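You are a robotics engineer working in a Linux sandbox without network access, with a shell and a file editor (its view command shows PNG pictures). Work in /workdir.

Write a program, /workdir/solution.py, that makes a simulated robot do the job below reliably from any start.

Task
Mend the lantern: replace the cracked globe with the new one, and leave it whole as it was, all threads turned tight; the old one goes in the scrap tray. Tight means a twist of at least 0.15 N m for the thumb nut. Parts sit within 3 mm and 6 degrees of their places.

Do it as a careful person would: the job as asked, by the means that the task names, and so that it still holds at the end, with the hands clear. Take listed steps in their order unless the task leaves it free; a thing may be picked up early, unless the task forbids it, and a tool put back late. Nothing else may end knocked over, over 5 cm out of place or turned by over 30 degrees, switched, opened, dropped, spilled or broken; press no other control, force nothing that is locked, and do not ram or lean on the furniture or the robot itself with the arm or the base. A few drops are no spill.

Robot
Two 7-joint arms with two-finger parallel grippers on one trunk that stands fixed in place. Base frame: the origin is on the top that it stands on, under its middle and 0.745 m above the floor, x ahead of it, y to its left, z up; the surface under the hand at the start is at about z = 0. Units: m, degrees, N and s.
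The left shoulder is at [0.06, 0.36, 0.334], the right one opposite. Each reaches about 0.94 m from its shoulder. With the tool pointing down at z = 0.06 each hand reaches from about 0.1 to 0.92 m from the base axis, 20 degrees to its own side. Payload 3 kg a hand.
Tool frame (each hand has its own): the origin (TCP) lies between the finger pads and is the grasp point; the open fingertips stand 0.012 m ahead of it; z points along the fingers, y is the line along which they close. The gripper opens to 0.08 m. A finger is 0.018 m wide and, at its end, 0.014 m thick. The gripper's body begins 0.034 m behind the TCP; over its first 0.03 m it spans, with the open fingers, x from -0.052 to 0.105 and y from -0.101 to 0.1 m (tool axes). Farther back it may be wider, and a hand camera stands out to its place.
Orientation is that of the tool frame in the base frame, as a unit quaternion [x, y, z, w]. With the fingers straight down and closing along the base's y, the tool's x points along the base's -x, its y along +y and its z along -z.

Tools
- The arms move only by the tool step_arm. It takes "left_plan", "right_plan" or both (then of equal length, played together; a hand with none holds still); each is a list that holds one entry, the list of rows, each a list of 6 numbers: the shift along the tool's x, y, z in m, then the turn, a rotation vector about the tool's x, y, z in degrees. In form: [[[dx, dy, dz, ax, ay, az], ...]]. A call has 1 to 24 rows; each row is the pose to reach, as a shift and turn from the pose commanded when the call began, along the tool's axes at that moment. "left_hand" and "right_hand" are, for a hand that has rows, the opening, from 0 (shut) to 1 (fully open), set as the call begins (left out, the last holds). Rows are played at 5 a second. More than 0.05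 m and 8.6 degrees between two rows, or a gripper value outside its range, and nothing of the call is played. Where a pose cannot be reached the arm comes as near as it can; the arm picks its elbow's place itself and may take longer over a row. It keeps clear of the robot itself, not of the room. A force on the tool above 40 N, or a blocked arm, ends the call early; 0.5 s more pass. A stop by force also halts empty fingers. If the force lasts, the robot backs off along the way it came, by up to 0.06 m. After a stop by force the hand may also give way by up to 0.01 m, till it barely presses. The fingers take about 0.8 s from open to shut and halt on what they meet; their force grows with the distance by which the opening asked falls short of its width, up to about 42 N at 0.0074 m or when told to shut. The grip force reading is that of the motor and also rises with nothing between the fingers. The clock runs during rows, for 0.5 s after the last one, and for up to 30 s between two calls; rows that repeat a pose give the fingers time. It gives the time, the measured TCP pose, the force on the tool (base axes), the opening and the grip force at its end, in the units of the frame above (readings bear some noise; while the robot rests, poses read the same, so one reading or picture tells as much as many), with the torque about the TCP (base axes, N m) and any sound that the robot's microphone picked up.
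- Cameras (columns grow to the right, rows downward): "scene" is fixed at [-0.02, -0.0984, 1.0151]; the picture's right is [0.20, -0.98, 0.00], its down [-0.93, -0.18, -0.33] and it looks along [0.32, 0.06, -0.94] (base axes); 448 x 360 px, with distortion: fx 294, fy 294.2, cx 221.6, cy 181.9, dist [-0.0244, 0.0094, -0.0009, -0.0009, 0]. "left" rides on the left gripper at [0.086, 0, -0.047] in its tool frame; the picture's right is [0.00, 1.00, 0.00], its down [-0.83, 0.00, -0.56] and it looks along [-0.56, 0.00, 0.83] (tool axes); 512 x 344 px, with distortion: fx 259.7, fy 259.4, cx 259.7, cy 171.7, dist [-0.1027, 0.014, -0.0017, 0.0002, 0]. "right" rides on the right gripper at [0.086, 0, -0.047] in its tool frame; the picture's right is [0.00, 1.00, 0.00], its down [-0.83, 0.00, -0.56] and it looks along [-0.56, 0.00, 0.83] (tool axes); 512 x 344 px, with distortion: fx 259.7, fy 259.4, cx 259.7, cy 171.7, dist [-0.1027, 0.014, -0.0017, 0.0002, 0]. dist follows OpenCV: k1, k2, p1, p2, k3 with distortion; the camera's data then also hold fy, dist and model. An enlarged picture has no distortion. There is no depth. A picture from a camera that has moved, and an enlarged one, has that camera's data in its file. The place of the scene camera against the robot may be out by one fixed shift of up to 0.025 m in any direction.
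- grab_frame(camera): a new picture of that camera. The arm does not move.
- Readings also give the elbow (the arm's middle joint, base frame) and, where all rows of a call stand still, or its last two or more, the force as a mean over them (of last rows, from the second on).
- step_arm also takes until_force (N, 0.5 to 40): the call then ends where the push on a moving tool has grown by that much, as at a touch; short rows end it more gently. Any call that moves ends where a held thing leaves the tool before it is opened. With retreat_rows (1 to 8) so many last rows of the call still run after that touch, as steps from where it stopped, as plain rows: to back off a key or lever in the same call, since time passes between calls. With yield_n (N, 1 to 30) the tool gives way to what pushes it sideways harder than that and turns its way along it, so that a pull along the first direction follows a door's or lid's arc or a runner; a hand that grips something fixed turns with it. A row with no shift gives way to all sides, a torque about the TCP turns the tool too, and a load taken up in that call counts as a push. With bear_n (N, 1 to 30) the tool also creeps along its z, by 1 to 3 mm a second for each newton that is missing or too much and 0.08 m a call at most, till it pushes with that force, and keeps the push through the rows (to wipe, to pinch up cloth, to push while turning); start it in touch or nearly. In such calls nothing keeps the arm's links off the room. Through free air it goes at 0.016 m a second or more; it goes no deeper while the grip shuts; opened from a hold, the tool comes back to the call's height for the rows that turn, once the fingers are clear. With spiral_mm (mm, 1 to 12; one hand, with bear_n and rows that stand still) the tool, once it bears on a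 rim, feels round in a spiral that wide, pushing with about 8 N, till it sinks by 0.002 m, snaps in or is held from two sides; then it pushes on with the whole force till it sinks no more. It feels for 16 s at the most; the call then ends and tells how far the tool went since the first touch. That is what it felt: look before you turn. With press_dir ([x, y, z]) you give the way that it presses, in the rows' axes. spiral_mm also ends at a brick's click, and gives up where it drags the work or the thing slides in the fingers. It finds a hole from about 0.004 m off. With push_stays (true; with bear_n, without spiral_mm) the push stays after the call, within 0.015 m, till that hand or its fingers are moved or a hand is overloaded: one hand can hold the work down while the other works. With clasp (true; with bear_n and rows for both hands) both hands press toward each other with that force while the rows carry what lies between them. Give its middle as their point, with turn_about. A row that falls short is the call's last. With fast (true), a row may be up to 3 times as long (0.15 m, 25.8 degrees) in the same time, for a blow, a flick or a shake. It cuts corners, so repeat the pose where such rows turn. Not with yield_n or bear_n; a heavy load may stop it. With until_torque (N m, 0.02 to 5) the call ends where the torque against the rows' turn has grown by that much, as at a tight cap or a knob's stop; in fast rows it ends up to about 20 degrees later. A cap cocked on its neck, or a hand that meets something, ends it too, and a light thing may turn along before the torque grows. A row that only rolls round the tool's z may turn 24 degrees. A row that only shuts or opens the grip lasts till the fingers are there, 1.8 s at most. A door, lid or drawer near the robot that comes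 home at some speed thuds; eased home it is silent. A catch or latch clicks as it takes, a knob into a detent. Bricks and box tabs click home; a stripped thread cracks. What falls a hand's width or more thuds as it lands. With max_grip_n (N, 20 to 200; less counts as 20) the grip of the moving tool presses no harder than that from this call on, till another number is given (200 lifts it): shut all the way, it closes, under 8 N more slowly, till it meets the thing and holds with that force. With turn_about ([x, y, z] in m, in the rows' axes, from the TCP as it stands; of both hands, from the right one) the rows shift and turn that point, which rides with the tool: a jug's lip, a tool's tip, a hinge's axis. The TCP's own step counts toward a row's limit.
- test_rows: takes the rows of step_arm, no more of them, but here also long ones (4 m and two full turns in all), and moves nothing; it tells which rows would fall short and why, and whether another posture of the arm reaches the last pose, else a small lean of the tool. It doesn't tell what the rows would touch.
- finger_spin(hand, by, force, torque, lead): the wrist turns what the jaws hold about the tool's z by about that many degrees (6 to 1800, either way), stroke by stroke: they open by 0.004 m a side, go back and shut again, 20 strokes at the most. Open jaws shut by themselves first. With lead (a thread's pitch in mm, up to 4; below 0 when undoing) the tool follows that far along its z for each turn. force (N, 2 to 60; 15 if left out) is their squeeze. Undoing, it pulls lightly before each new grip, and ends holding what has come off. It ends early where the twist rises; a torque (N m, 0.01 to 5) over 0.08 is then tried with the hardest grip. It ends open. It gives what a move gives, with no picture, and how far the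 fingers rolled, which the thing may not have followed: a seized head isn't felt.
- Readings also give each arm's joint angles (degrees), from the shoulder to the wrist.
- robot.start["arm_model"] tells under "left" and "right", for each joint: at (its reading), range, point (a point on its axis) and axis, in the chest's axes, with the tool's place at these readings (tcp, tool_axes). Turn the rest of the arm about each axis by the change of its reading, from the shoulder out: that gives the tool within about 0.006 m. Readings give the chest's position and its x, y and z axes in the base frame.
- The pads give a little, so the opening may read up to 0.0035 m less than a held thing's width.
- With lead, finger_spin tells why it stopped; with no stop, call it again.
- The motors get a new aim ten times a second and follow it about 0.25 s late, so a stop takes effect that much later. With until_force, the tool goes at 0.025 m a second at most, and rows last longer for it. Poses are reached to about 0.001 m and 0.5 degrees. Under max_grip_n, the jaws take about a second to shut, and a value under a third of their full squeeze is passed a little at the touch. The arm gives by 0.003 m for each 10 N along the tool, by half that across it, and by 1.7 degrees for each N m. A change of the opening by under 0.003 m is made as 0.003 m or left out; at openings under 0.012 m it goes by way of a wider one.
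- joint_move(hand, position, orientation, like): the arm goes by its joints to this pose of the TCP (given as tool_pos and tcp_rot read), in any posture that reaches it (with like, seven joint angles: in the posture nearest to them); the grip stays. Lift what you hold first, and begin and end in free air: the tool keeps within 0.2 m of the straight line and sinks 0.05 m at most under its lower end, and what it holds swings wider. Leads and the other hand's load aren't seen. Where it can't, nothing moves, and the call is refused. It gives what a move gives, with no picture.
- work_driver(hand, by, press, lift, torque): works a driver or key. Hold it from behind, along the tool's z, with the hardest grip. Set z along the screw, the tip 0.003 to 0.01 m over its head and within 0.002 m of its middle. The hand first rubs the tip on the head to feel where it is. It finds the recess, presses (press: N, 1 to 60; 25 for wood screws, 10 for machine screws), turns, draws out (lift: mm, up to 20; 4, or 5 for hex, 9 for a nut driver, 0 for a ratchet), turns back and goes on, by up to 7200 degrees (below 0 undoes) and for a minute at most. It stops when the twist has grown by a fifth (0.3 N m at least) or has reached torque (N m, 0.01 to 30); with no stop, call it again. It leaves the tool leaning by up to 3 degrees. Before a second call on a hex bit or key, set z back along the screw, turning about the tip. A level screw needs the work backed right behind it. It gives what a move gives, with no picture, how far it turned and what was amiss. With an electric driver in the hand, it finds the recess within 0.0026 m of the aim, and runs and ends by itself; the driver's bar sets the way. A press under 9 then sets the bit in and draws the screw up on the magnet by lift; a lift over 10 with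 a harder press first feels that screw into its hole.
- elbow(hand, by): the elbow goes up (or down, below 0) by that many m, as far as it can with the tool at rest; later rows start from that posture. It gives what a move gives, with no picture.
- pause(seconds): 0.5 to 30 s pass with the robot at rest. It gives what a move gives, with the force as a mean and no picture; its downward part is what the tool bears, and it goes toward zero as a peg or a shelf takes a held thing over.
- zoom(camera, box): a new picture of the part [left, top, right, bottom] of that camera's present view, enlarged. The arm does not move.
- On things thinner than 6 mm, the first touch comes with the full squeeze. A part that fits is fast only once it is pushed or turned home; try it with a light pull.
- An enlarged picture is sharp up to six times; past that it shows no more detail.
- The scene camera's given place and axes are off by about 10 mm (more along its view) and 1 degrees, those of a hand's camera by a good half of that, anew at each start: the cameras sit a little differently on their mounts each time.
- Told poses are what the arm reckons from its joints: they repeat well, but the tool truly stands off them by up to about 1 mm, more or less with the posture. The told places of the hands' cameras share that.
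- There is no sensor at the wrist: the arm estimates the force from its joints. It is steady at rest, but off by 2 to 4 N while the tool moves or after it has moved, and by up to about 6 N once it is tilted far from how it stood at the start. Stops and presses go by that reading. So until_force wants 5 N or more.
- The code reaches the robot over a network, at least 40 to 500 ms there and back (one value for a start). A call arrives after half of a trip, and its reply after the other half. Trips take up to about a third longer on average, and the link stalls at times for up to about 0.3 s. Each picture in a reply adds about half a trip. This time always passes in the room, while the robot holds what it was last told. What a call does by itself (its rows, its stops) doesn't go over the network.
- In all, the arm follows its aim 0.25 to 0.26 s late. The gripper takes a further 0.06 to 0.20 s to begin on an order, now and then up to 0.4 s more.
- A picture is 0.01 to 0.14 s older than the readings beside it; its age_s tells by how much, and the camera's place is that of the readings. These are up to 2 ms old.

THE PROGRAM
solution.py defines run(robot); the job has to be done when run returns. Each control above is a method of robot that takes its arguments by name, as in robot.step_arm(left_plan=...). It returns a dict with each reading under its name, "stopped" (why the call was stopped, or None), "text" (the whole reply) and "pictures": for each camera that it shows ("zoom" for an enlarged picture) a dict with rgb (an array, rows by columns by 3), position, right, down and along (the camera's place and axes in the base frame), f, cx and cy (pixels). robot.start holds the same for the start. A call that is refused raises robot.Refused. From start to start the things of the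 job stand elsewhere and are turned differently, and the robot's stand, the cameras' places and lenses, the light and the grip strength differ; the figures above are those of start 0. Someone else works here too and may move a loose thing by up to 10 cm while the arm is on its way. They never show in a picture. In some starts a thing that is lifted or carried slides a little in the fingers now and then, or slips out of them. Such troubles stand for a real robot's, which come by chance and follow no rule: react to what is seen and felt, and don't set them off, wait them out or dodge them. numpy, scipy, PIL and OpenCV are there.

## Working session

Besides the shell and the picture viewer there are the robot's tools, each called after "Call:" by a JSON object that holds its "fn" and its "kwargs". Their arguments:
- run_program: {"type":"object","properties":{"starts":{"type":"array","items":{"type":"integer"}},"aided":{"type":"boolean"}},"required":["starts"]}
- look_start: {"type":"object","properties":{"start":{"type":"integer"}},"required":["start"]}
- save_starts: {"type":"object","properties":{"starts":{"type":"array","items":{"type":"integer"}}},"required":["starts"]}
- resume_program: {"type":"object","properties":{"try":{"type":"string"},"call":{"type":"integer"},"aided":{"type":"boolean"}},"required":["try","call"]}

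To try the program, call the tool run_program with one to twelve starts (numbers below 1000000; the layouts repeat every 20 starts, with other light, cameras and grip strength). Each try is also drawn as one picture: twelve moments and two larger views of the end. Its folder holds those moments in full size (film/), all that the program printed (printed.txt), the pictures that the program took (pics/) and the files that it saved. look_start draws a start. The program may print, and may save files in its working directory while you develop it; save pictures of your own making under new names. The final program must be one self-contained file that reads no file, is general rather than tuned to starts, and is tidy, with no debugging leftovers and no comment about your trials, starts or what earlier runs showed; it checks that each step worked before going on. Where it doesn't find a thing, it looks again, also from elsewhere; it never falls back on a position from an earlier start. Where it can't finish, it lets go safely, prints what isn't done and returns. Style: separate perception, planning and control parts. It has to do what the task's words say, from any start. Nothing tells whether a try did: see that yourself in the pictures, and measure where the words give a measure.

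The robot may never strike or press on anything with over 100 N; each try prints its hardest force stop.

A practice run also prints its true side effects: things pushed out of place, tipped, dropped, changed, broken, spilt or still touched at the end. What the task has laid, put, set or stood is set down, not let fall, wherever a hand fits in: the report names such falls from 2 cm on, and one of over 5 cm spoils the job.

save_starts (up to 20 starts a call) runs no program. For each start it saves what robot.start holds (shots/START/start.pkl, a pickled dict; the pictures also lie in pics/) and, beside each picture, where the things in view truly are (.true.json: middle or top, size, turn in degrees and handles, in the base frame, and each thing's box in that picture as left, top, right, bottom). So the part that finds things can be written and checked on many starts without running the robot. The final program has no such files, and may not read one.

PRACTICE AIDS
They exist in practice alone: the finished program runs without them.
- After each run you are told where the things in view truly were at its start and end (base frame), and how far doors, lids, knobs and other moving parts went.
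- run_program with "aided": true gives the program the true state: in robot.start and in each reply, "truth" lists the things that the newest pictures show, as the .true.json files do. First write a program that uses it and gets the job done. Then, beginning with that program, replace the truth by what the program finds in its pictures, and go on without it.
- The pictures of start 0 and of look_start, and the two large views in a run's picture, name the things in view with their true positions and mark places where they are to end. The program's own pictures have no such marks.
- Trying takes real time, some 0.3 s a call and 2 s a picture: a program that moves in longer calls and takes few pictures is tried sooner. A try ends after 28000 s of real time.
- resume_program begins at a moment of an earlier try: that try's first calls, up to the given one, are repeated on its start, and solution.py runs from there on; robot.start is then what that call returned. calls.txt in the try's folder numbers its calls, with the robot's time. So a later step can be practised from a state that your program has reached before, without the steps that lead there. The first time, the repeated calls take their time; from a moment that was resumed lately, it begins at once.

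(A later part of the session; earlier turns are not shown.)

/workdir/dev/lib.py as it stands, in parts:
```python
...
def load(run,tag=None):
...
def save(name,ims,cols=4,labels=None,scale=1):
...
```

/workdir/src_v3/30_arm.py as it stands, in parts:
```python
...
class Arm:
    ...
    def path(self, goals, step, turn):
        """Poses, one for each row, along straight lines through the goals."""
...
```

Call:
{"fn": "run_program", "kwargs": {"starts": [303,306,307,308,309,310,311,312,319,304,300,315]}}

```text
start 303: the program ran to its end; ended at 1571 s after 1140 calls; force stops 0; side effects: none; picture: runs/039_start303/film.png
truly, at the start (base frame, m): lantern base middle [0.194, -0.117, 0.071], turned -170.0 degrees; new globe middle [0.227, 0.069, 0.042], turned -150.0 degrees; lantern hood middle [0.194, -0.117, 0.143], turned -170.0 degrees; thumb nut middle [0.241, -0.108, 0.139], turned -170.0 degrees; thumb nut middle [0.146, -0.125, 0.139], turned -170.0 degrees; cracked globe middle [0.194, -0.117, 0.09], turned -170.0 degrees; scrap tray top [0.246, -0.327, 0.004], turned -83.0 degrees; leaflet middle [0.575, -0.146, 0.133], turned -98.0 degrees; small tier middle [0.33, -0.57, 0.013], turned -93.0 degrees; parts tray middle [0.255, 0.132, 0.008], turned -100.0 degrees; scrap tray middle [0.246, -0.327, 0.015], turned -83.0 degrees
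truly, at the end (base frame, m): lantern base middle [0.185, -0.112, 0.071], turned -178.0 degrees; new globe middle [0.185, -0.113, 0.09], turned 90.0 degrees; lantern hood middle [0.185, -0.113, 0.143], turned -178.0 degrees; thumb nut middle [0.233, -0.11, 0.139], turned 10.0 degrees; thumb nut middle [0.137, -0.114, 0.139], turned -91.0 degrees; cracked globe middle [0.265, -0.324, 0.042], turned -120.0 degrees; scrap tray top [0.246, -0.327, 0.004], turned -83.0 degrees; small tier middle [0.33, -0.57, 0.013], turned -93.0 degrees; parts tray middle [0.255, 0.132, 0.008], turned -100.0 degrees
Trouble: the new globe slipped out of the fingers
Trouble: the thumb nut is not where it just was
A nut is tight, at about 0.29 N m.
A nut is tight, at about 0.29 N m.
The lantern is mended.

start 306: the program ran to its end; ended at 1627 s after 1161 calls; force stops 0; side effects: none; picture: runs/039_start306/film.png
truly, at the start (base frame, m): lantern base middle [0.31, -0.005, 0.071], turned -47.0 degrees; new globe middle [0.225, 0.221, 0.042], turned 135.0 degrees; lantern hood middle [0.31, -0.005, 0.143], turned -47.0 degrees; thumb nut middle [0.278, 0.03, 0.139], turned -47.0 degrees; thumb nut middle [0.343, -0.04, 0.139], turned -47.0 degrees; cracked globe middle [0.31, -0.005, 0.09], turned -47.0 degrees; scrap tray top [0.336, -0.206, 0.004], turned -99.0 degrees; leaflet middle [0.575, 0.03, 0.133], turned -90.0 degrees; folded red shorts middle [0.846, 0.357, 0.024], turned 91.0 degrees; folded grey shorts middle [0.853, 0.371, 0.008], turned 89.0 degrees; scrap tray middle [0.336, -0.206, 0.015], turned -99.0 degrees; blue pyjama shorts middle [0.846, -0.001, 0.034], its own corners (two of the hem, then the upper outer ends) [[0.892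, -0.011, 0.001], [0.883, 0.118, 0.001], [0.779, 0.117, 0.006], [0.753, -0.031, 0.002]], the middle of its top edge [0.826, 0.075, 0.001], 18% lying open; parts tray middle [0.327, 0.242, 0.008], turned -90.0 degrees
truly, at the end (base frame, m): lantern base middle [0.309, -0.001, 0.071], turned -54.0 degrees; new globe middle [0.309, -0.001, 0.09], turned 141.0 degrees; lantern hood middle [0.309, -0.002, 0.143], turned -54.0 degrees; thumb nut middle [0.281, 0.038, 0.139], turned -174.0 degrees; thumb nut middle [0.337, -0.04, 0.139], turned -33.0 degrees; cracked globe middle [0.331, -0.204, 0.042], turned -90.0 degrees; scrap tray top [0.336, -0.206, 0.004], turned -99.0 degrees; leaflet middle [0.575, 0.03, 0.133], turned -90.0 degrees; parts tray middle [0.327, 0.242, 0.008], turned -90.0 degrees
Trouble: the thumb nut is not where it just was
A nut is tight, at about 0.41 N m.
A nut is tight, at about 0.45 N m.
The lantern is mended.

start 307: the program ran to its end; ended at 1762 s after 956 calls; force stops 0; side effects: none; picture: runs/039_start307/film.png
truly, at the start (base frame, m): lantern base middle [0.224, 0.066, 0.071], turned -127.0 degrees; new globe middle [0.239, 0.301, 0.042], turned -155.0 degrees; lantern hood middle [0.224, 0.066, 0.143], turned -127.0 degrees; thumb nut middle [0.253, 0.105, 0.139], turned -127.0 degrees; thumb nut middle [0.195, 0.028, 0.139], turned -127.0 degrees; cracked globe middle [0.224, 0.066, 0.09], turned -127.0 degrees; scrap tray top [0.257, -0.166, 0.004], turned -114.0 degrees; leaflet middle [0.547, 0.077, 0.133], turned -90.0 degrees; parts tray middle [0.28, 0.316, 0.008], turned -93.0 degrees; scrap tray middle [0.257, -0.166, 0.015], turned -114.0 degrees
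truly, at the end (base frame, m): lantern base middle [0.217, 0.065, 0.071], turned -138.0 degrees; new globe middle [0.217, 0.065, 0.09], turned 127.0 degrees; lantern hood middle [0.217, 0.065, 0.143], turned -138.0 degrees; thumb nut middle [0.252, 0.097, 0.139], turned 39.0 degrees; thumb nut middle [0.181, 0.033, 0.139], turned -85.0 degrees; cracked globe middle [0.248, -0.164, 0.042], turned -120.0 degrees; scrap tray top [0.257, -0.166, 0.004], turned -114.0 degrees; leaflet middle [0.547, 0.077, 0.133], turned -90.0 degrees
Trouble: the thumb nut slipped out of the fingers
Trouble: the left arm was stopped: left hand out of reach, approached as far as the arm can
A nut is tight, at about 0.31 N m.
A nut is tight, at about 0.37 N m.
The lantern is mended.

start 308: the program ran to its end; ended at 708 s after 433 calls; force stops 0; side effects: none; picture: runs/039_start308/film.png
truly, at the start (base frame, m): lantern base middle [0.261, 0.012, 0.071], turned -100.0 degrees; new globe middle [0.247, 0.302, 0.042], turned -169.0 degrees; lantern hood middle [0.261, 0.012, 0.143], turned -100.0 degrees; thumb nut middle [0.27, 0.059, 0.139], turned -100.0 degrees; thumb nut middle [0.253, -0.035, 0.139], turned -100.0 degrees; cracked globe middle [0.261, 0.012, 0.09], turned -100.0 degrees; scrap tray top [0.366, -0.218, 0.004], turned -95.0 degrees; leaflet middle [0.576, -0.055, 0.133], turned -94.0 degrees; folded red shorts middle [0.846, 0.357, 0.024], turned 91.0 degrees; folded grey shorts middle [0.853, 0.371, 0.008], turned 89.0 degrees
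truly, at the end (base frame, m): lantern base middle [0.259, 0.012, 0.071], turned -96.0 degrees; new globe middle [0.247, 0.302, 0.042], turned -169.0 degrees; lantern hood middle [0.526, 0.351, 0.021], turned 29.0 degrees; thumb nut middle [0.366, 0.24, 0.011], turned -47.0 degrees; thumb nut middle [0.382, 0.336, 0.011], turned -18.0 degrees; cracked globe middle [0.056, 0.076, 0.028], turned -107.0 degrees; scrap tray top [0.366, -0.218, 0.004], turned -95.0 degrees; leaflet middle [0.576, -0.055, 0.133], turned -94.0 degrees; scrap tray middle [0.366, -0.218, 0.015], turned -95.0 degrees
Trouble: the cracked globe slipped out of the fingers
Trouble: the cracked globe was not found
Trouble: the cracked globe was not found
Trouble: the cracked globe was not found
Trouble: the cracked globe was not found
Trouble: the cracked globe was not found
Not done: put the cracked globe in the scrap tray; put in the new globe; put on the hood; screw on the first nut; screw on the second nut; tighten the second nut; tighten the first nut; take the hands away

start 309: the program ran to its end; ended at 1418 s after 951 calls; force stops 0; side effects: none; picture: runs/039_start309/film.png
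truly, at the start (base frame, m): lantern base middle [0.373, -0.001, 0.071], turned -92.0 degrees; new globe middle [0.255, 0.252, 0.042], turned -175.0 degrees; lantern hood middle [0.373, -0.001, 0.143], turned -92.0 degrees; thumb nut middle [0.375, 0.047, 0.139], turned -92.0 degrees; thumb nut middle [0.371, -0.049, 0.139], turned -92.0 degrees; cracked globe middle [0.373, -0.001, 0.09], turned -92.0 degrees; leaflet middle [0.575, 0.03, 0.133], turned -90.0 degrees
truly, at the end (base frame, m): lantern base middle [0.369, -0.003, 0.071], turned -105.0 degrees; new globe middle [0.37, -0.002, 0.09], turned 141.0 degrees; lantern hood middle [0.37, -0.003, 0.143], turned -105.0 degrees; thumb nut middle [0.381, 0.044, 0.139], turned 85.0 degrees; thumb nut middle [0.357, -0.049, 0.139], turned 133.0 degrees; cracked globe middle [0.309, -0.262, 0.042], turned -120.0 degrees; scrap tray top [0.301, -0.254, 0.004], turned -95.0 degrees; leaflet middle [0.575, 0.03, 0.133], turned -90.0 degrees
A nut is tight, at about 0.40 N m.
A nut is tight, at about 0.30 N m.
The lantern is mended.

start 310: the program ran to its end; ended at 1465 s after 936 calls; force stops 0; side effects: none; picture: runs/039_start310/film.png
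truly, at the start (base frame, m): lantern base middle [0.224, -0.097, 0.071], turned -108.0 degrees; new globe middle [0.33, 0.112, 0.042], turned 79.0 degrees; lantern hood middle [0.224, -0.097, 0.143], turned -108.0 degrees; thumb nut middle [0.239, -0.052, 0.139], turned -108.0 degrees; thumb nut middle [0.208, -0.143, 0.139], turned -108.0 degrees; cracked globe middle [0.224, -0.097, 0.09], turned -108.0 degrees; scrap tray top [0.273, -0.294, 0.004], turned -103.0 degrees; leaflet middle [0.571, -0.094, 0.133], turned -89.0 degrees; small tier middle [0.33, -0.57, 0.013], turned -93.0 degrees; scrap tray middle [0.273, -0.294, 0.015], turned -103.0 degrees
truly, at the end (base frame, m): lantern base middle [0.227, -0.093, 0.071], turned -116.0 degrees; new globe middle [0.228, -0.093, 0.09], turned 53.0 degrees; lantern hood middle [0.228, -0.093, 0.143], turned -116.0 degrees; thumb nut middle [0.248, -0.05, 0.139], turned 61.0 degrees; thumb nut middle [0.206, -0.136, 0.139], turned 149.0 degrees; cracked globe middle [0.297, -0.3, 0.042], turned -120.0 degrees; scrap tray top [0.273, -0.294, 0.004], turned -103.0 degrees; small tier middle [0.33, -0.57, 0.013], turned -93.0 degrees; parts tray middle [0.289, 0.175, 0.008], turned -76.0 degrees; leaflet middle [0.571, -0.094, 0.133], turned -89.0 degrees
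A nut is tight, at about 0.32 N m.
A nut is tight, at about 0.50 N m.
The lantern is mended.

start 311: the program ran to its end; ended at 1402 s after 918 calls; force stops 0; side effects: none; picture: runs/039_start311/film.png
truly, at the start (base frame, m): lantern base middle [0.268, 0.085, 0.071], turned -127.0 degrees; new globe middle [0.34, 0.258, 0.042], turned 143.0 degrees; lantern hood middle [0.268, 0.085, 0.143], turned -127.0 degrees; thumb nut middle [0.297, 0.123, 0.139], turned -127.0 degrees; thumb nut middle [0.24, 0.046, 0.139], turned -127.0 degrees; cracked globe middle [0.268, 0.085, 0.09], turned -127.0 degrees; scrap tray top [0.25, -0.151, 0.004], turned -75.0 degrees; leaflet middle [0.575, 0.08, 0.133], turned -90.0 degrees; parts tray middle [0.322, 0.334, 0.008], turned -88.0 degrees; scrap tray middle [0.25, -0.151, 0.015], turned -75.0 degrees
truly, at the end (base frame, m): lantern base middle [0.266, 0.09, 0.071], turned -131.0 degrees; new globe middle [0.267, 0.089, 0.09], turned 72.0 degrees; lantern hood middle [0.266, 0.089, 0.143], turned -131.0 degrees; thumb nut middle [0.297, 0.126, 0.139], turned 47.0 degrees; thumb nut middle [0.235, 0.053, 0.139], turned 123.0 degrees; cracked globe middle [0.251, -0.155, 0.042], turned -119.0 degrees; scrap tray top [0.25, -0.151, 0.004], turned -75.0 degrees; leaflet middle [0.575, 0.08, 0.133], turned -90.0 degrees
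A nut is tight, at about 0.43 N m.
A nut is tight, at about 0.42 N m.
The lantern is mended.

start 312: the program ran to its end; ended at 1416 s after 997 calls; force stops 0; side effects: none; picture: runs/039_start312/film.png
truly, at the start (base frame, m): lantern base middle [0.192, -0.103, 0.071], turned -117.0 degrees; new globe middle [0.219, 0.186, 0.042], turned 137.0 degrees; lantern hood middle [0.192, -0.103, 0.143], turned -117.0 degrees; thumb nut middle [0.214, -0.061, 0.139], turned -117.0 degrees; thumb nut middle [0.17, -0.146, 0.139], turned -117.0 degrees; cracked globe middle [0.192, -0.103, 0.09], turned -117.0 degrees; scrap tray top [0.3, -0.311, 0.004], turned -117.0 degrees; leaflet middle [0.538, -0.159, 0.133], turned -88.0 degrees; small tier middle [0.28, -0.57, 0.013], turned -93.0 degrees; scrap tray middle [0.3, -0.311, 0.015], turned -117.0 degrees; blue pyjama shorts middle [0.796, -0.101, 0.034], its own corners (two of the hem, then the upper outer ends) [[0.842, -0.111, 0.001], [0.833, 0.018, 0.001], [0.729, 0.017, 0.006], [0.703, -0.131, 0.002]], the middle of its top edge [0.776, -0.025, 0.001], 18% lying open
truly, at the end (base frame, m): lantern base middle [0.196, -0.102, 0.071], turned -124.0 degrees; new globe middle [0.197, -0.102, 0.09], turned -16.0 degrees; lantern hood middle [0.197, -0.102, 0.143], turned -124.0 degrees; thumb nut middle [0.223, -0.062, 0.139], turned 147.0 degrees; thumb nut middle [0.17, -0.142, 0.139], turned 117.0 degrees; cracked globe middle [0.297, -0.32, 0.042], turned -120.0 degrees; scrap tray top [0.3, -0.311, 0.004], turned -117.0 degrees; small tier middle [0.28, -0.57, 0.013], turned -93.0 degrees; parts tray middle [0.275, 0.187, 0.008], turned -88.0 degrees
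Trouble: the cracked globe slipped out of the fingers
A nut is tight, at about 0.24 N m.
A nut is tight, at about 0.47 N m.
The lantern is mended.

start 319: the program ran to its end; ended at 1490 s after 997 calls; force stops 0; side effects: none; picture: runs/039_start319/film.png
truly, at the start (base frame, m): lantern base middle [0.235, -0.069, 0.071], turned -80.0 degrees; new globe middle [0.245, 0.117, 0.042], turned 27.0 degrees; lantern hood middle [0.235, -0.069, 0.143], turned -80.0 degrees; thumb nut middle [0.227, -0.022, 0.139], turned -80.0 degrees; thumb nut middle [0.243, -0.116, 0.139], turned -80.0 degrees; cracked globe middle [0.235, -0.069, 0.09], turned -80.0 degrees; scrap tray top [0.31, -0.264, 0.004], turned -103.0 degrees; leaflet middle [0.585, -0.136, 0.133], turned -86.0 degrees; scrap tray middle [0.31, -0.264, 0.015], turned -103.0 degrees; small tier middle [0.33, -0.57, 0.013], turned -93.0 degrees
truly, at the end (base frame, m): lantern base middle [0.234, -0.075, 0.071], turned -89.0 degrees; new globe middle [0.234, -0.076, 0.09], turned -2.0 degrees; lantern hood middle [0.234, -0.076, 0.143], turned -89.0 degrees; thumb nut middle [0.233, -0.027, 0.139], turned 152.0 degrees; thumb nut middle [0.235, -0.123, 0.139], turned -6.0 degrees; cracked globe middle [0.306, -0.261, 0.042], turned -120.0 degrees; scrap tray top [0.31, -0.264, 0.004], turned -103.0 degrees; small tier middle [0.33, -0.57, 0.013], turned -93.0 degrees; parts tray middle [0.273, 0.19, 0.008], turned -82.0 degrees
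Trouble: the thumb nut is not where it just was
A nut is tight, at about 0.36 N m.
A nut is tight, at about 0.29 N m.
The lantern is mended.

start 304: the program ran to its end; ended at 1610 s after 924 calls; force stops 0; side effects: none; picture: runs/039_start304/film.png
truly, at the start (base frame, m): lantern base middle [0.206, -0.2, 0.071], turned -55.0 degrees; new globe middle [0.258, 0.1, 0.042], turned 72.0 degrees; lantern hood middle [0.206, -0.2, 0.143], turned -55.0 degrees; thumb nut middle [0.179, -0.161, 0.139], turned -55.0 degrees; thumb nut middle [0.233, -0.24, 0.139], turned -55.0 degrees; cracked globe middle [0.206, -0.2, 0.09], turned -55.0 degrees; scrap tray top [0.291, -0.406, 0.004], turned -105.0 degrees; leaflet middle [0.537, -0.245, 0.133], turned -83.0 degrees; scrap tray middle [0.291, -0.406, 0.015], turned -105.0 degrees; small tier middle [0.33, -0.67, 0.013], turned -93.0 degrees
truly, at the end (base frame, m): lantern base middle [0.207, -0.201, 0.071], turned -66.0 degrees; new globe middle [0.207, -0.201, 0.09], turned 96.0 degrees; lantern hood middle [0.206, -0.201, 0.143], turned -67.0 degrees; thumb nut middle [0.188, -0.157, 0.139], turned 143.0 degrees; thumb nut middle [0.226, -0.245, 0.139], turned 55.0 degrees; cracked globe middle [0.293, -0.398, 0.042], turned -121.0 degrees; small tier middle [0.33, -0.67, 0.013], turned -93.0 degrees; parts tray middle [0.243, 0.104, 0.008], turned -100.0 degrees
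Trouble: the thumb nut slipped out of the fingers
A nut is tight, at about 0.37 N m.
A nut is tight, at about 0.28 N m.
The lantern is mended.

start 300: the program ran to its end; ended at 1743 s after 1111 calls; force stops 0; side effects: none; picture: runs/039_start300/film.png
truly, at the start (base frame, m): lantern base middle [0.147, -0.097, 0.071], turned -145.0 degrees; new globe middle [0.246, 0.237, 0.042], turned 124.0 degrees; lantern hood middle [0.147, -0.097, 0.143], turned -145.0 degrees; thumb nut middle [0.187, -0.069, 0.139], turned -145.0 degrees; thumb nut middle [0.108, -0.124, 0.139], turned -145.0 degrees; scrap tray top [0.305, -0.3, 0.004], turned -107.0 degrees; small tier middle [0.33, -0.57, 0.013], turned -93.0 degrees; leaflet middle [0.579, -0.187, 0.133], turned -80.0 degrees; scrap tray middle [0.305, -0.3, 0.015], turned -107.0 degrees; blue pyjama shorts middle [0.846, -0.101, 0.034], its own corners (two of the hem, then the upper outer ends) [[0.892, -0.111, 0.001], [0.883, 0.018, 0.001], [0.779, 0.017, 0.006], [0.753, -0.131, 0.002]], the middle of its top edge [0.826, -0.025, 0.001], 18% lying open
truly, at the end (base frame, m): lantern base middle [0.149, -0.092, 0.071], turned -159.0 degrees; new globe middle [0.149, -0.092, 0.09], turned -94.0 degrees; lantern hood middle [0.15, -0.092, 0.143], turned -159.0 degrees; thumb nut middle [0.193, -0.074, 0.139], turned -62.0 degrees; thumb nut middle [0.104, -0.109, 0.139], turned 18.0 degrees; cracked globe middle [0.303, -0.299, 0.042], turned -119.0 degrees; scrap tray top [0.305, -0.3, 0.004], turned -107.0 degrees; small tier middle [0.33, -0.57, 0.013], turned -93.0 degrees; parts tray middle [0.316, 0.195, 0.008], turned -95.0 degrees
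Trouble: the thumb nut is not where it just was
A nut is tight, at about 0.27 N m.
A nut is tight, at about 0.35 N m.
The lantern is mended.

start 315: the program ran to its end; ended at 1492 s after 962 calls; force stops 0; side effects: none; picture: runs/039_start315/film.png
truly, at the start (base frame, m): lantern base middle [0.334, -0.014, 0.071], turned -111.0 degrees; new globe middle [0.257, 0.24, 0.042], turned 121.0 degrees; lantern hood middle [0.334, -0.014, 0.143], turned -111.0 degrees; thumb nut middle [0.352, 0.03, 0.139], turned -111.0 degrees; thumb nut middle [0.317, -0.059, 0.139], turned -111.0 degrees; cracked globe middle [0.334, -0.014, 0.09], turned -111.0 degrees; scrap tray top [0.351, -0.296, 0.004], turned -101.0 degrees; leaflet middle [0.575, -0.02, 0.133], turned -90.0 degrees; scrap tray middle [0.351, -0.296, 0.015], turned -101.0 degrees; small tier middle [0.33, -0.52, 0.013], turned -93.0 degrees; parts tray middle [0.308, 0.239, 0.008], turned -99.0 degrees
truly, at the end (base frame, m): lantern base middle [0.332, -0.017, 0.071], turned -124.0 degrees; new globe middle [0.33, -0.017, 0.09], turned 57.0 degrees; lantern hood middle [0.331, -0.017, 0.143], turned -124.0 degrees; thumb nut middle [0.358, 0.023, 0.139], turned 65.0 degrees; thumb nut middle [0.305, -0.057, 0.139], turned 65.0 degrees; cracked globe middle [0.355, -0.299, 0.042], turned -121.0 degrees; scrap tray top [0.351, -0.296, 0.004], turned -101.0 degrees; leaflet middle [0.575, -0.02, 0.133], turned -90.0 degrees; parts tray middle [0.308, 0.239, 0.008], turned -99.0 degrees; small tier middle [0.33, -0.52, 0.013], turned -93.0 degrees
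A nut is tight, at about 0.35 N m.
A nut is tight, at about 0.35 N m.
The lantern is mended.
```

```bash
cd /workdir; cmp solution.py candidate_039.py && echo same; cp candidate_039.py proven_039.py; ls runs/039_start308/pics | grep png | tail -32 | tr '\n' ' '; tail -75 runs/039_start308/calls.txt | head -30 | tr '\n' ';'
```

```text
same
391_zoom.png 392_zoom.png 395_zoom.png 397_left.png 399_left.png 401_left.png 406_right.png 409_right.png 412_zoom.png 415_zoom.png 418_zoom.png 421_zoom.png 427_zoom.png 429_right.png 431_right.png 433_right.png 436_zoom.png 441_zoom.png 443_right.png 445_right.png 447_right.png 451_zoom.png 456_zoom.png 458_right.png 460_right.png 462_right.png 465_zoom.png 470_zoom.png 472_right.png 474_right.png 477_right.png 480_zoom.png 359 604.7 s grab_frame;360 605.0 s test_rows;361 609.1 s step_arm;362 609.4 s grab_frame;363 609.7 s test_rows;364 611.0 s step_arm;365 611.2 s zoom;366 611.6 s test_rows;367 614.1 s step_arm;368 614.3 s zoom;369 615.0 s test_rows;370 617.5 s step_arm;371 617.7 s zoom;372 618.3 s test_rows;373 623.3 s step_arm;374 623.5 s zoom;375 624.7 s step_arm;376 625.9 s step_arm;377 626.1 s test_rows;378 628.2 s step_arm;379 628.4 s zoom;380 632.4 s step_arm;381 632.6 s grab_frame;382 635.0 s step_arm;383 635.2 s grab_frame;384 637.5 s step_arm;385 637.8 s grab_frame;386 638.2 s test_rows;387 642.4 s step_arm;388 642.7 s zoom;
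```

View /workdir/runs/039_start308/film.png

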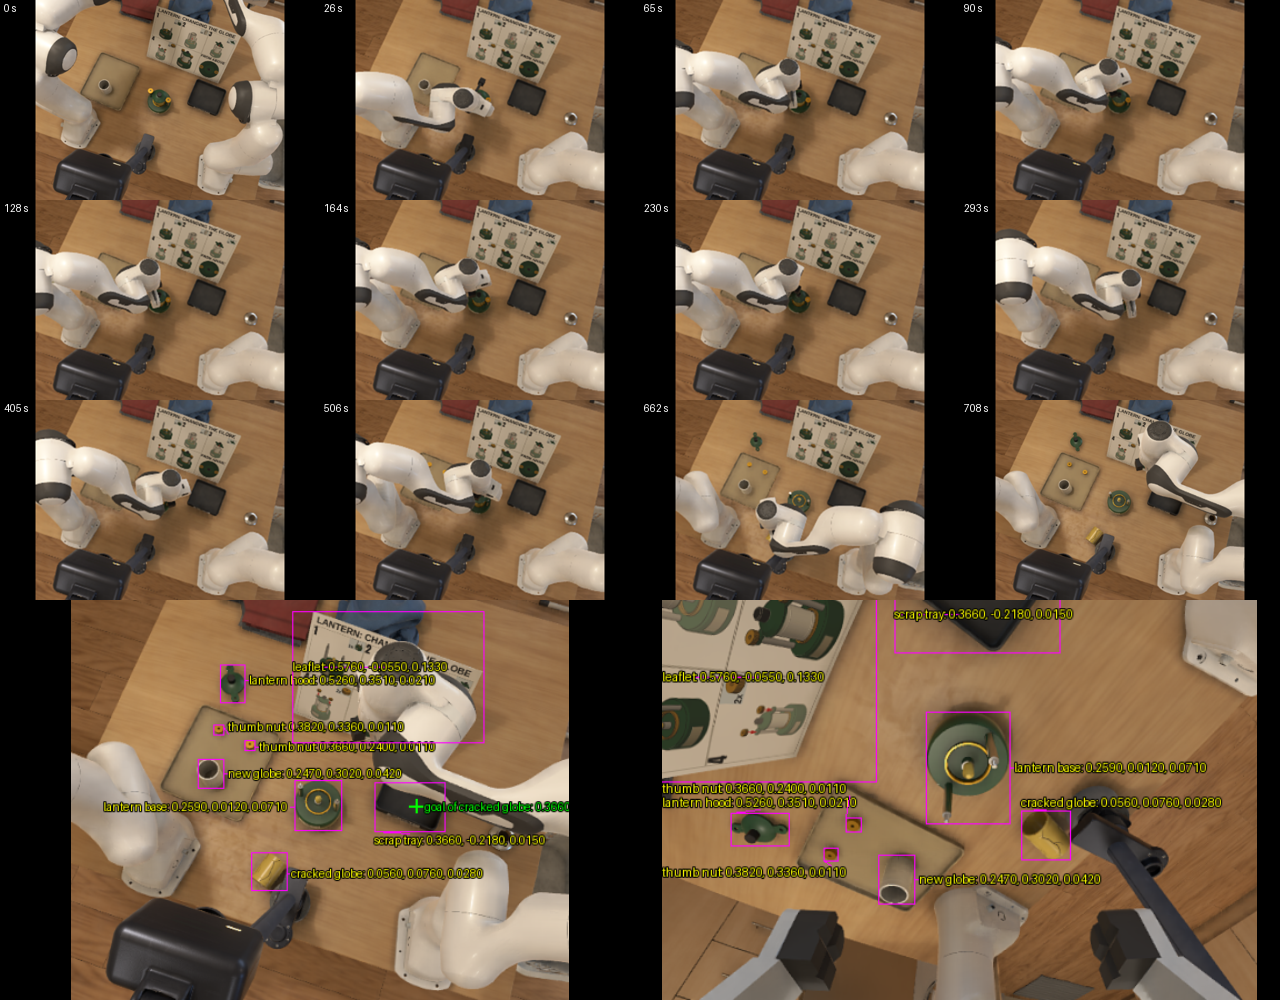

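View /workdir/runs/039_start303/film.png

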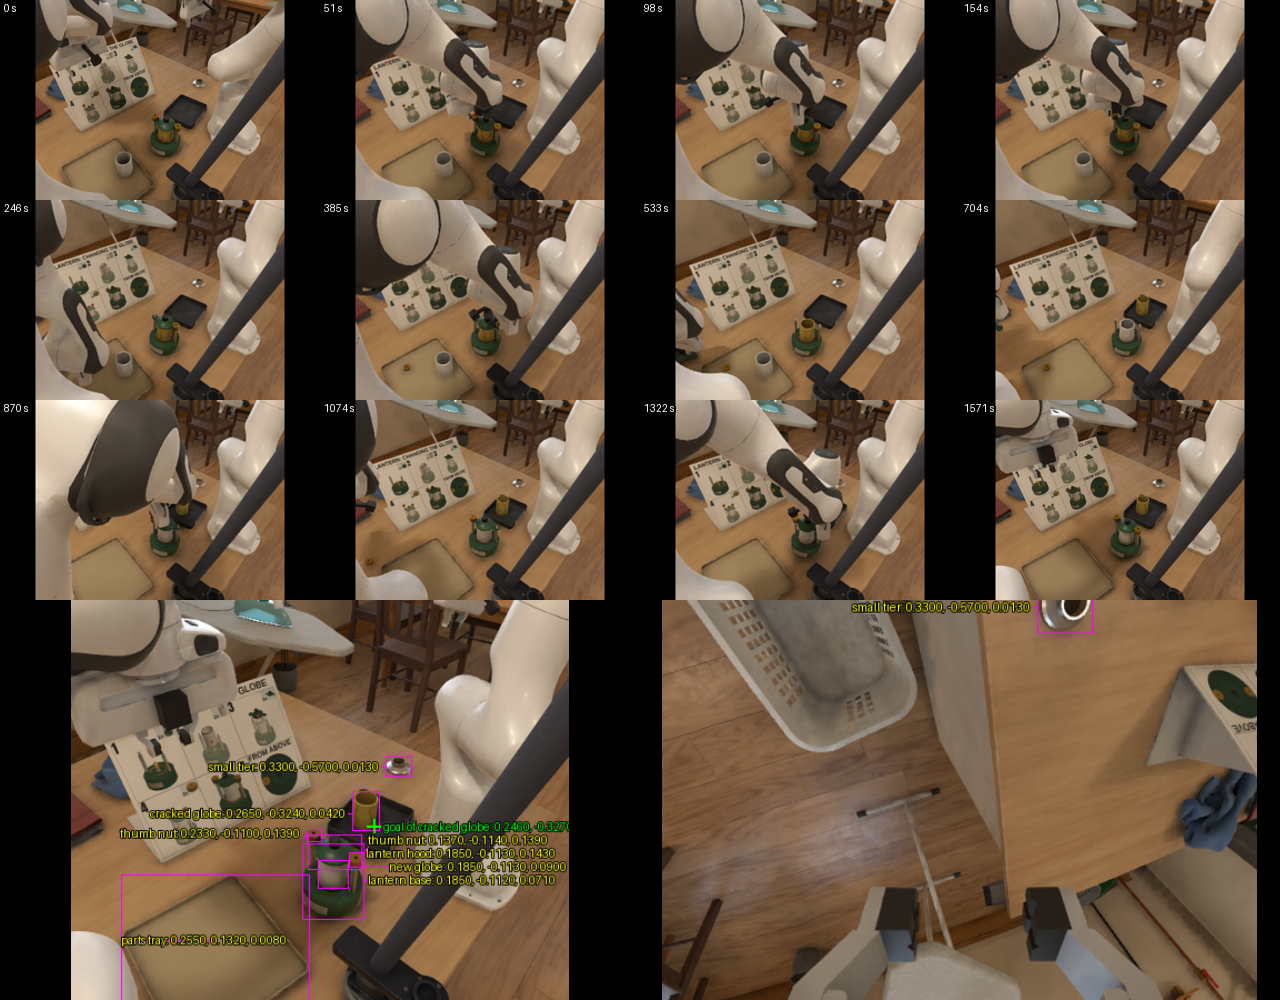

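```bash
cd /workdir; python3 - <<'E'
from PIL import Image, ImageDraw
import glob,os,json
fs=sorted(glob.glob('runs/039_start308/pics/*.png'))
sel=[f for f in fs if 368<=int(os.path.basename(f)[:3])<=436]
W,H=340,229
cols=5
rows=(len(sel)+cols-1)//cols
im=Image.new('RGB',(W*cols,H*rows))
d=ImageDraw.Draw(im)
for i,f in enumerate(sel):
    p=Image.open(f).convert('RGB'); p.thumbnail((W,H))
    im.paste(p,(i%cols*W,i//cols*H)); d.text((i%cols*W+2,i//cols*H+2),os.path.basename(f)[:-4]+' '+str(json.load(open(f[:-3]+'json'))['position']),fill=(255,255,0))
im.save('my/s308.png')
E
sed -n 325,358p runs/039_start308/calls.txt | tr '\n' ';'; grep -h -B3 -A1 "TROUBLE.*slipped" runs/0[12]*/log.txt | grep -v "^--" | cut -c1-330 | head -60
```

```text
325 549.6 s step_arm;326 552.5 s step_arm;327 552.7 s grab_frame;328 553.3 s test_rows;329 556.6 s step_arm;330 560.7 s step_arm;331 560.9 s zoom;332 562.4 s step_arm;333 563.6 s step_arm;334 564.7 s step_arm;335 569.0 s step_arm;336 570.4 s step_arm;337 571.7 s step_arm;338 572.8 s step_arm;339 574.0 s step_arm;340 575.4 s step_arm;341 576.5 s step_arm;342 578.0 s step_arm;343 578.2 s test_rows;344 579.6 s step_arm;345 579.8 s zoom;346 580.3 s zoom;347 580.8 s test_rows;348 582.6 s step_arm;349 582.9 s zoom;350 587.7 s step_arm;351 588.1 s grab_frame;352 590.7 s step_arm;353 590.9 s grab_frame;354 593.1 s step_arm;355 593.3 s grab_frame;356 596.0 s step_arm;357 600.5 s joint_move;358 604.5 s joint_move;  ~[613.8] l [0.3303 0.1124 0.0932] yaw -90 err [ 0.3  0.1 -0. ] F [-0.3, -0.3, -0.9] Tz -0.02 gap 0.0476 q7 -41.8 stopped in row 2 (left hand): the held thing left the tool; the commanded pose is now the measured one 
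TROUBLE the left arm was stopped: stopped in row 2 (left hand): the held thing left the tool; the commanded pose is now the measured one 613.8
   truth lan base [0.221, -0.103, 0.071] -96.0 t0 | newglobe [0.33, 0.111, 0.042] 78.0 t0 | lan hood [0.366, -0.032, 0.021] -31.0 t0 | thub nut [0.126, 0.016, 0.007] 170.0 t0 | thub nut [0.335, -0.144, 0.007] 18.0 t0 | craglobe [0.278, -0.285, 0.042] -121.0 t0
TROUBLE the new globe slipped out of the fingers 619.8
   truth lan base [0.221, -0.103, 0.071] -96.0 t0 | newglobe [0.33, 0.111, 0.042] 78.0 t0 | lan hood [0.366, -0.032, 0.021] -31.0 t0 | thub nut [0.126, 0.016, 0.007] 170.0 t0 | thub nut [0.335, -0.144, 0.007] 18.0 t0 | craglobe [0.278, -0.285, 0.042] -121.0 t0
pull new globe [ 0.5 -0.9 -1.2] 0.0559
pull new globe [ 2.2 -0.6 -0.8] 0.0559
  ~[641.8] l [0.334  0.1431 0.1769] yaw 60 err [ -1.1  -0.7 -49.9] F [-1.1, -0.8, 0.1] Tz -0.12 gap 0.0362 q7 80.5 stopped in row 4 (left hand): the held thing left the tool; the commanded pose is now the measured one 
TROUBLE the new globe slipped out of the fingers 641.8
   truth lan base [0.146, -0.097, 0.071] -140.0 t0 | newglobe [0.344, 0.142, 0.042] 117.0 t0 | lan hood [0.286, -0.048, 0.021] 121.0 t0 | thub nut [0.143, 0.048, 0.007] 99.0 t0 | thub nut [0.335, -0.16, 0.007] 117.0 t0 | craglobe [0.307, -0.311, 0.042] -120.0 t0
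  #81 [471] held thumb nut sup 1.00 [ 461.5 -272.4  199.3] yaw -89.9 tilt 0.6 in hand [-0.1 -0.   1.6] pitch 0.0 gap 0.0237
spot [ 0.462 -0.272] -90.0 1.0
  ~[477.2] l [ 0.4618 -0.2723  0.1006] yaw -90 err [-0.2 -0.4 74. ] F [-0.2, 0.6, 1.3] Tz 0.27 gap 0.0 q7 -23.0 stopped in row 9 (left hand): the held thing left the tool; the commanded pose is now the measured one 
TROUBLE the thumb nut slipped out of the fingers 477.2 
   truth lan base [0.355, -0.017, 0.071] -57.0 t0 | newglobe [0.343, 0.17, 0.042] 151.0 t0 | lan hood [0.356, -0.017, 0.143] -57.0 t0 | thub nut [0.462, -0.272, 0.007] 46.0 t0 | thub nut [0.206, 0.063, 0.007] -173.0 t0 | craglobe [0.356, -0.017, 0.09] -57.0 t0
pull hood [ 0.4 -1.  -1.7] 0.0211
pull hood [ 1.7 -2.3 -0.9] 0.0211
  ~[564.8] l [ 0.194  -0.1012  0.2012] yaw -202 err [-0.3  0.4  0.2] F [-0.4, 0.7, 0.8] Tz 0.15 gap 0.0 q7 -127.5 stopped in row 1 (left hand): the held thing left the tool; the commanded pose is now the measured one 
TROUBLE the hood slipped out of the fingers 564.8 
   truth lan base [0.193, -0.103, 0.071] -112.0 t0 | newglobe [0.219, 0.186, 0.042] 137.0 t0 | lan hood [0.193, -0.102, 0.143] -112.0 t0 | thub nut [0.349, 0.128, 0.011] -45.0 t0 | thub nut [0.142, 0.031, 0.007] 141.0 t0 | craglobe [0.193, -0.103, 0.09] -113.0 t0
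pull cracked globe [ 0.2 -0.2 -1.2] 0.0559
pull cracked globe [-0.7 -0.4 -1.1] 0.0559
  ~[519.2] l [0.2644 0.0806 0.226 ] yaw -118 err [ 0.  -0.3 -0.9] F [0.2, -0.6, -1.5] Tz -0.02 gap 0.0413 q7 -85.5 stopped in row 3 (left hand): the held thing left the tool; the commanded pose is now the measured one 
TROUBLE the cracked globe slipped out of the fingers 519.2 
   truth lan base [0.264, 0.082, 0.071] -118.0 t0 | newglobe [0.34, 0.258, 0.042] 143.0 t0 | lan hood [0.43, -0.288, 0.021] 157.0 t0 | thub nut [0.382, 0.385, 0.011] 123.0 t0 | thub nut [0.51, 0.415, 0.007] 136.0 t0 | craglobe [0.264, 0.082, 0.09] -118.0 t0
pull hood [ 0.5 -0.3 -0.9] 0.0211
pull hood [ 0.9 -0.2 -1.2] 0.0211
  ~[632.2] l [ 0.4294 -0.2884  0.0633] yaw -113 err [0.1 0.4 1. ] F [0.1, -0.3, -1.1] Tz -0.03 gap 0.0 q7 -35.0 stopped in row 2 (left hand): the held thing left the tool; the commanded pose is now the measured one 
TROUBLE the hood slipped out of the fingers 632.2 
   truth lan base [0.264, 0.082, 0.071] -118.0 t0 | newglobe [0.263, 0.081, 0.09] 115.0 t0 | lan hood [0.432, -0.289, 0.021] 158.0 t0 | thub nut [0.382, 0.385, 0.011] 123.0 t0 | thub nut [0.51, 0.415, 0.007] 136.0 t0 | craglobe [0.261, -0.162, 0.042] -120.0 t0
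```

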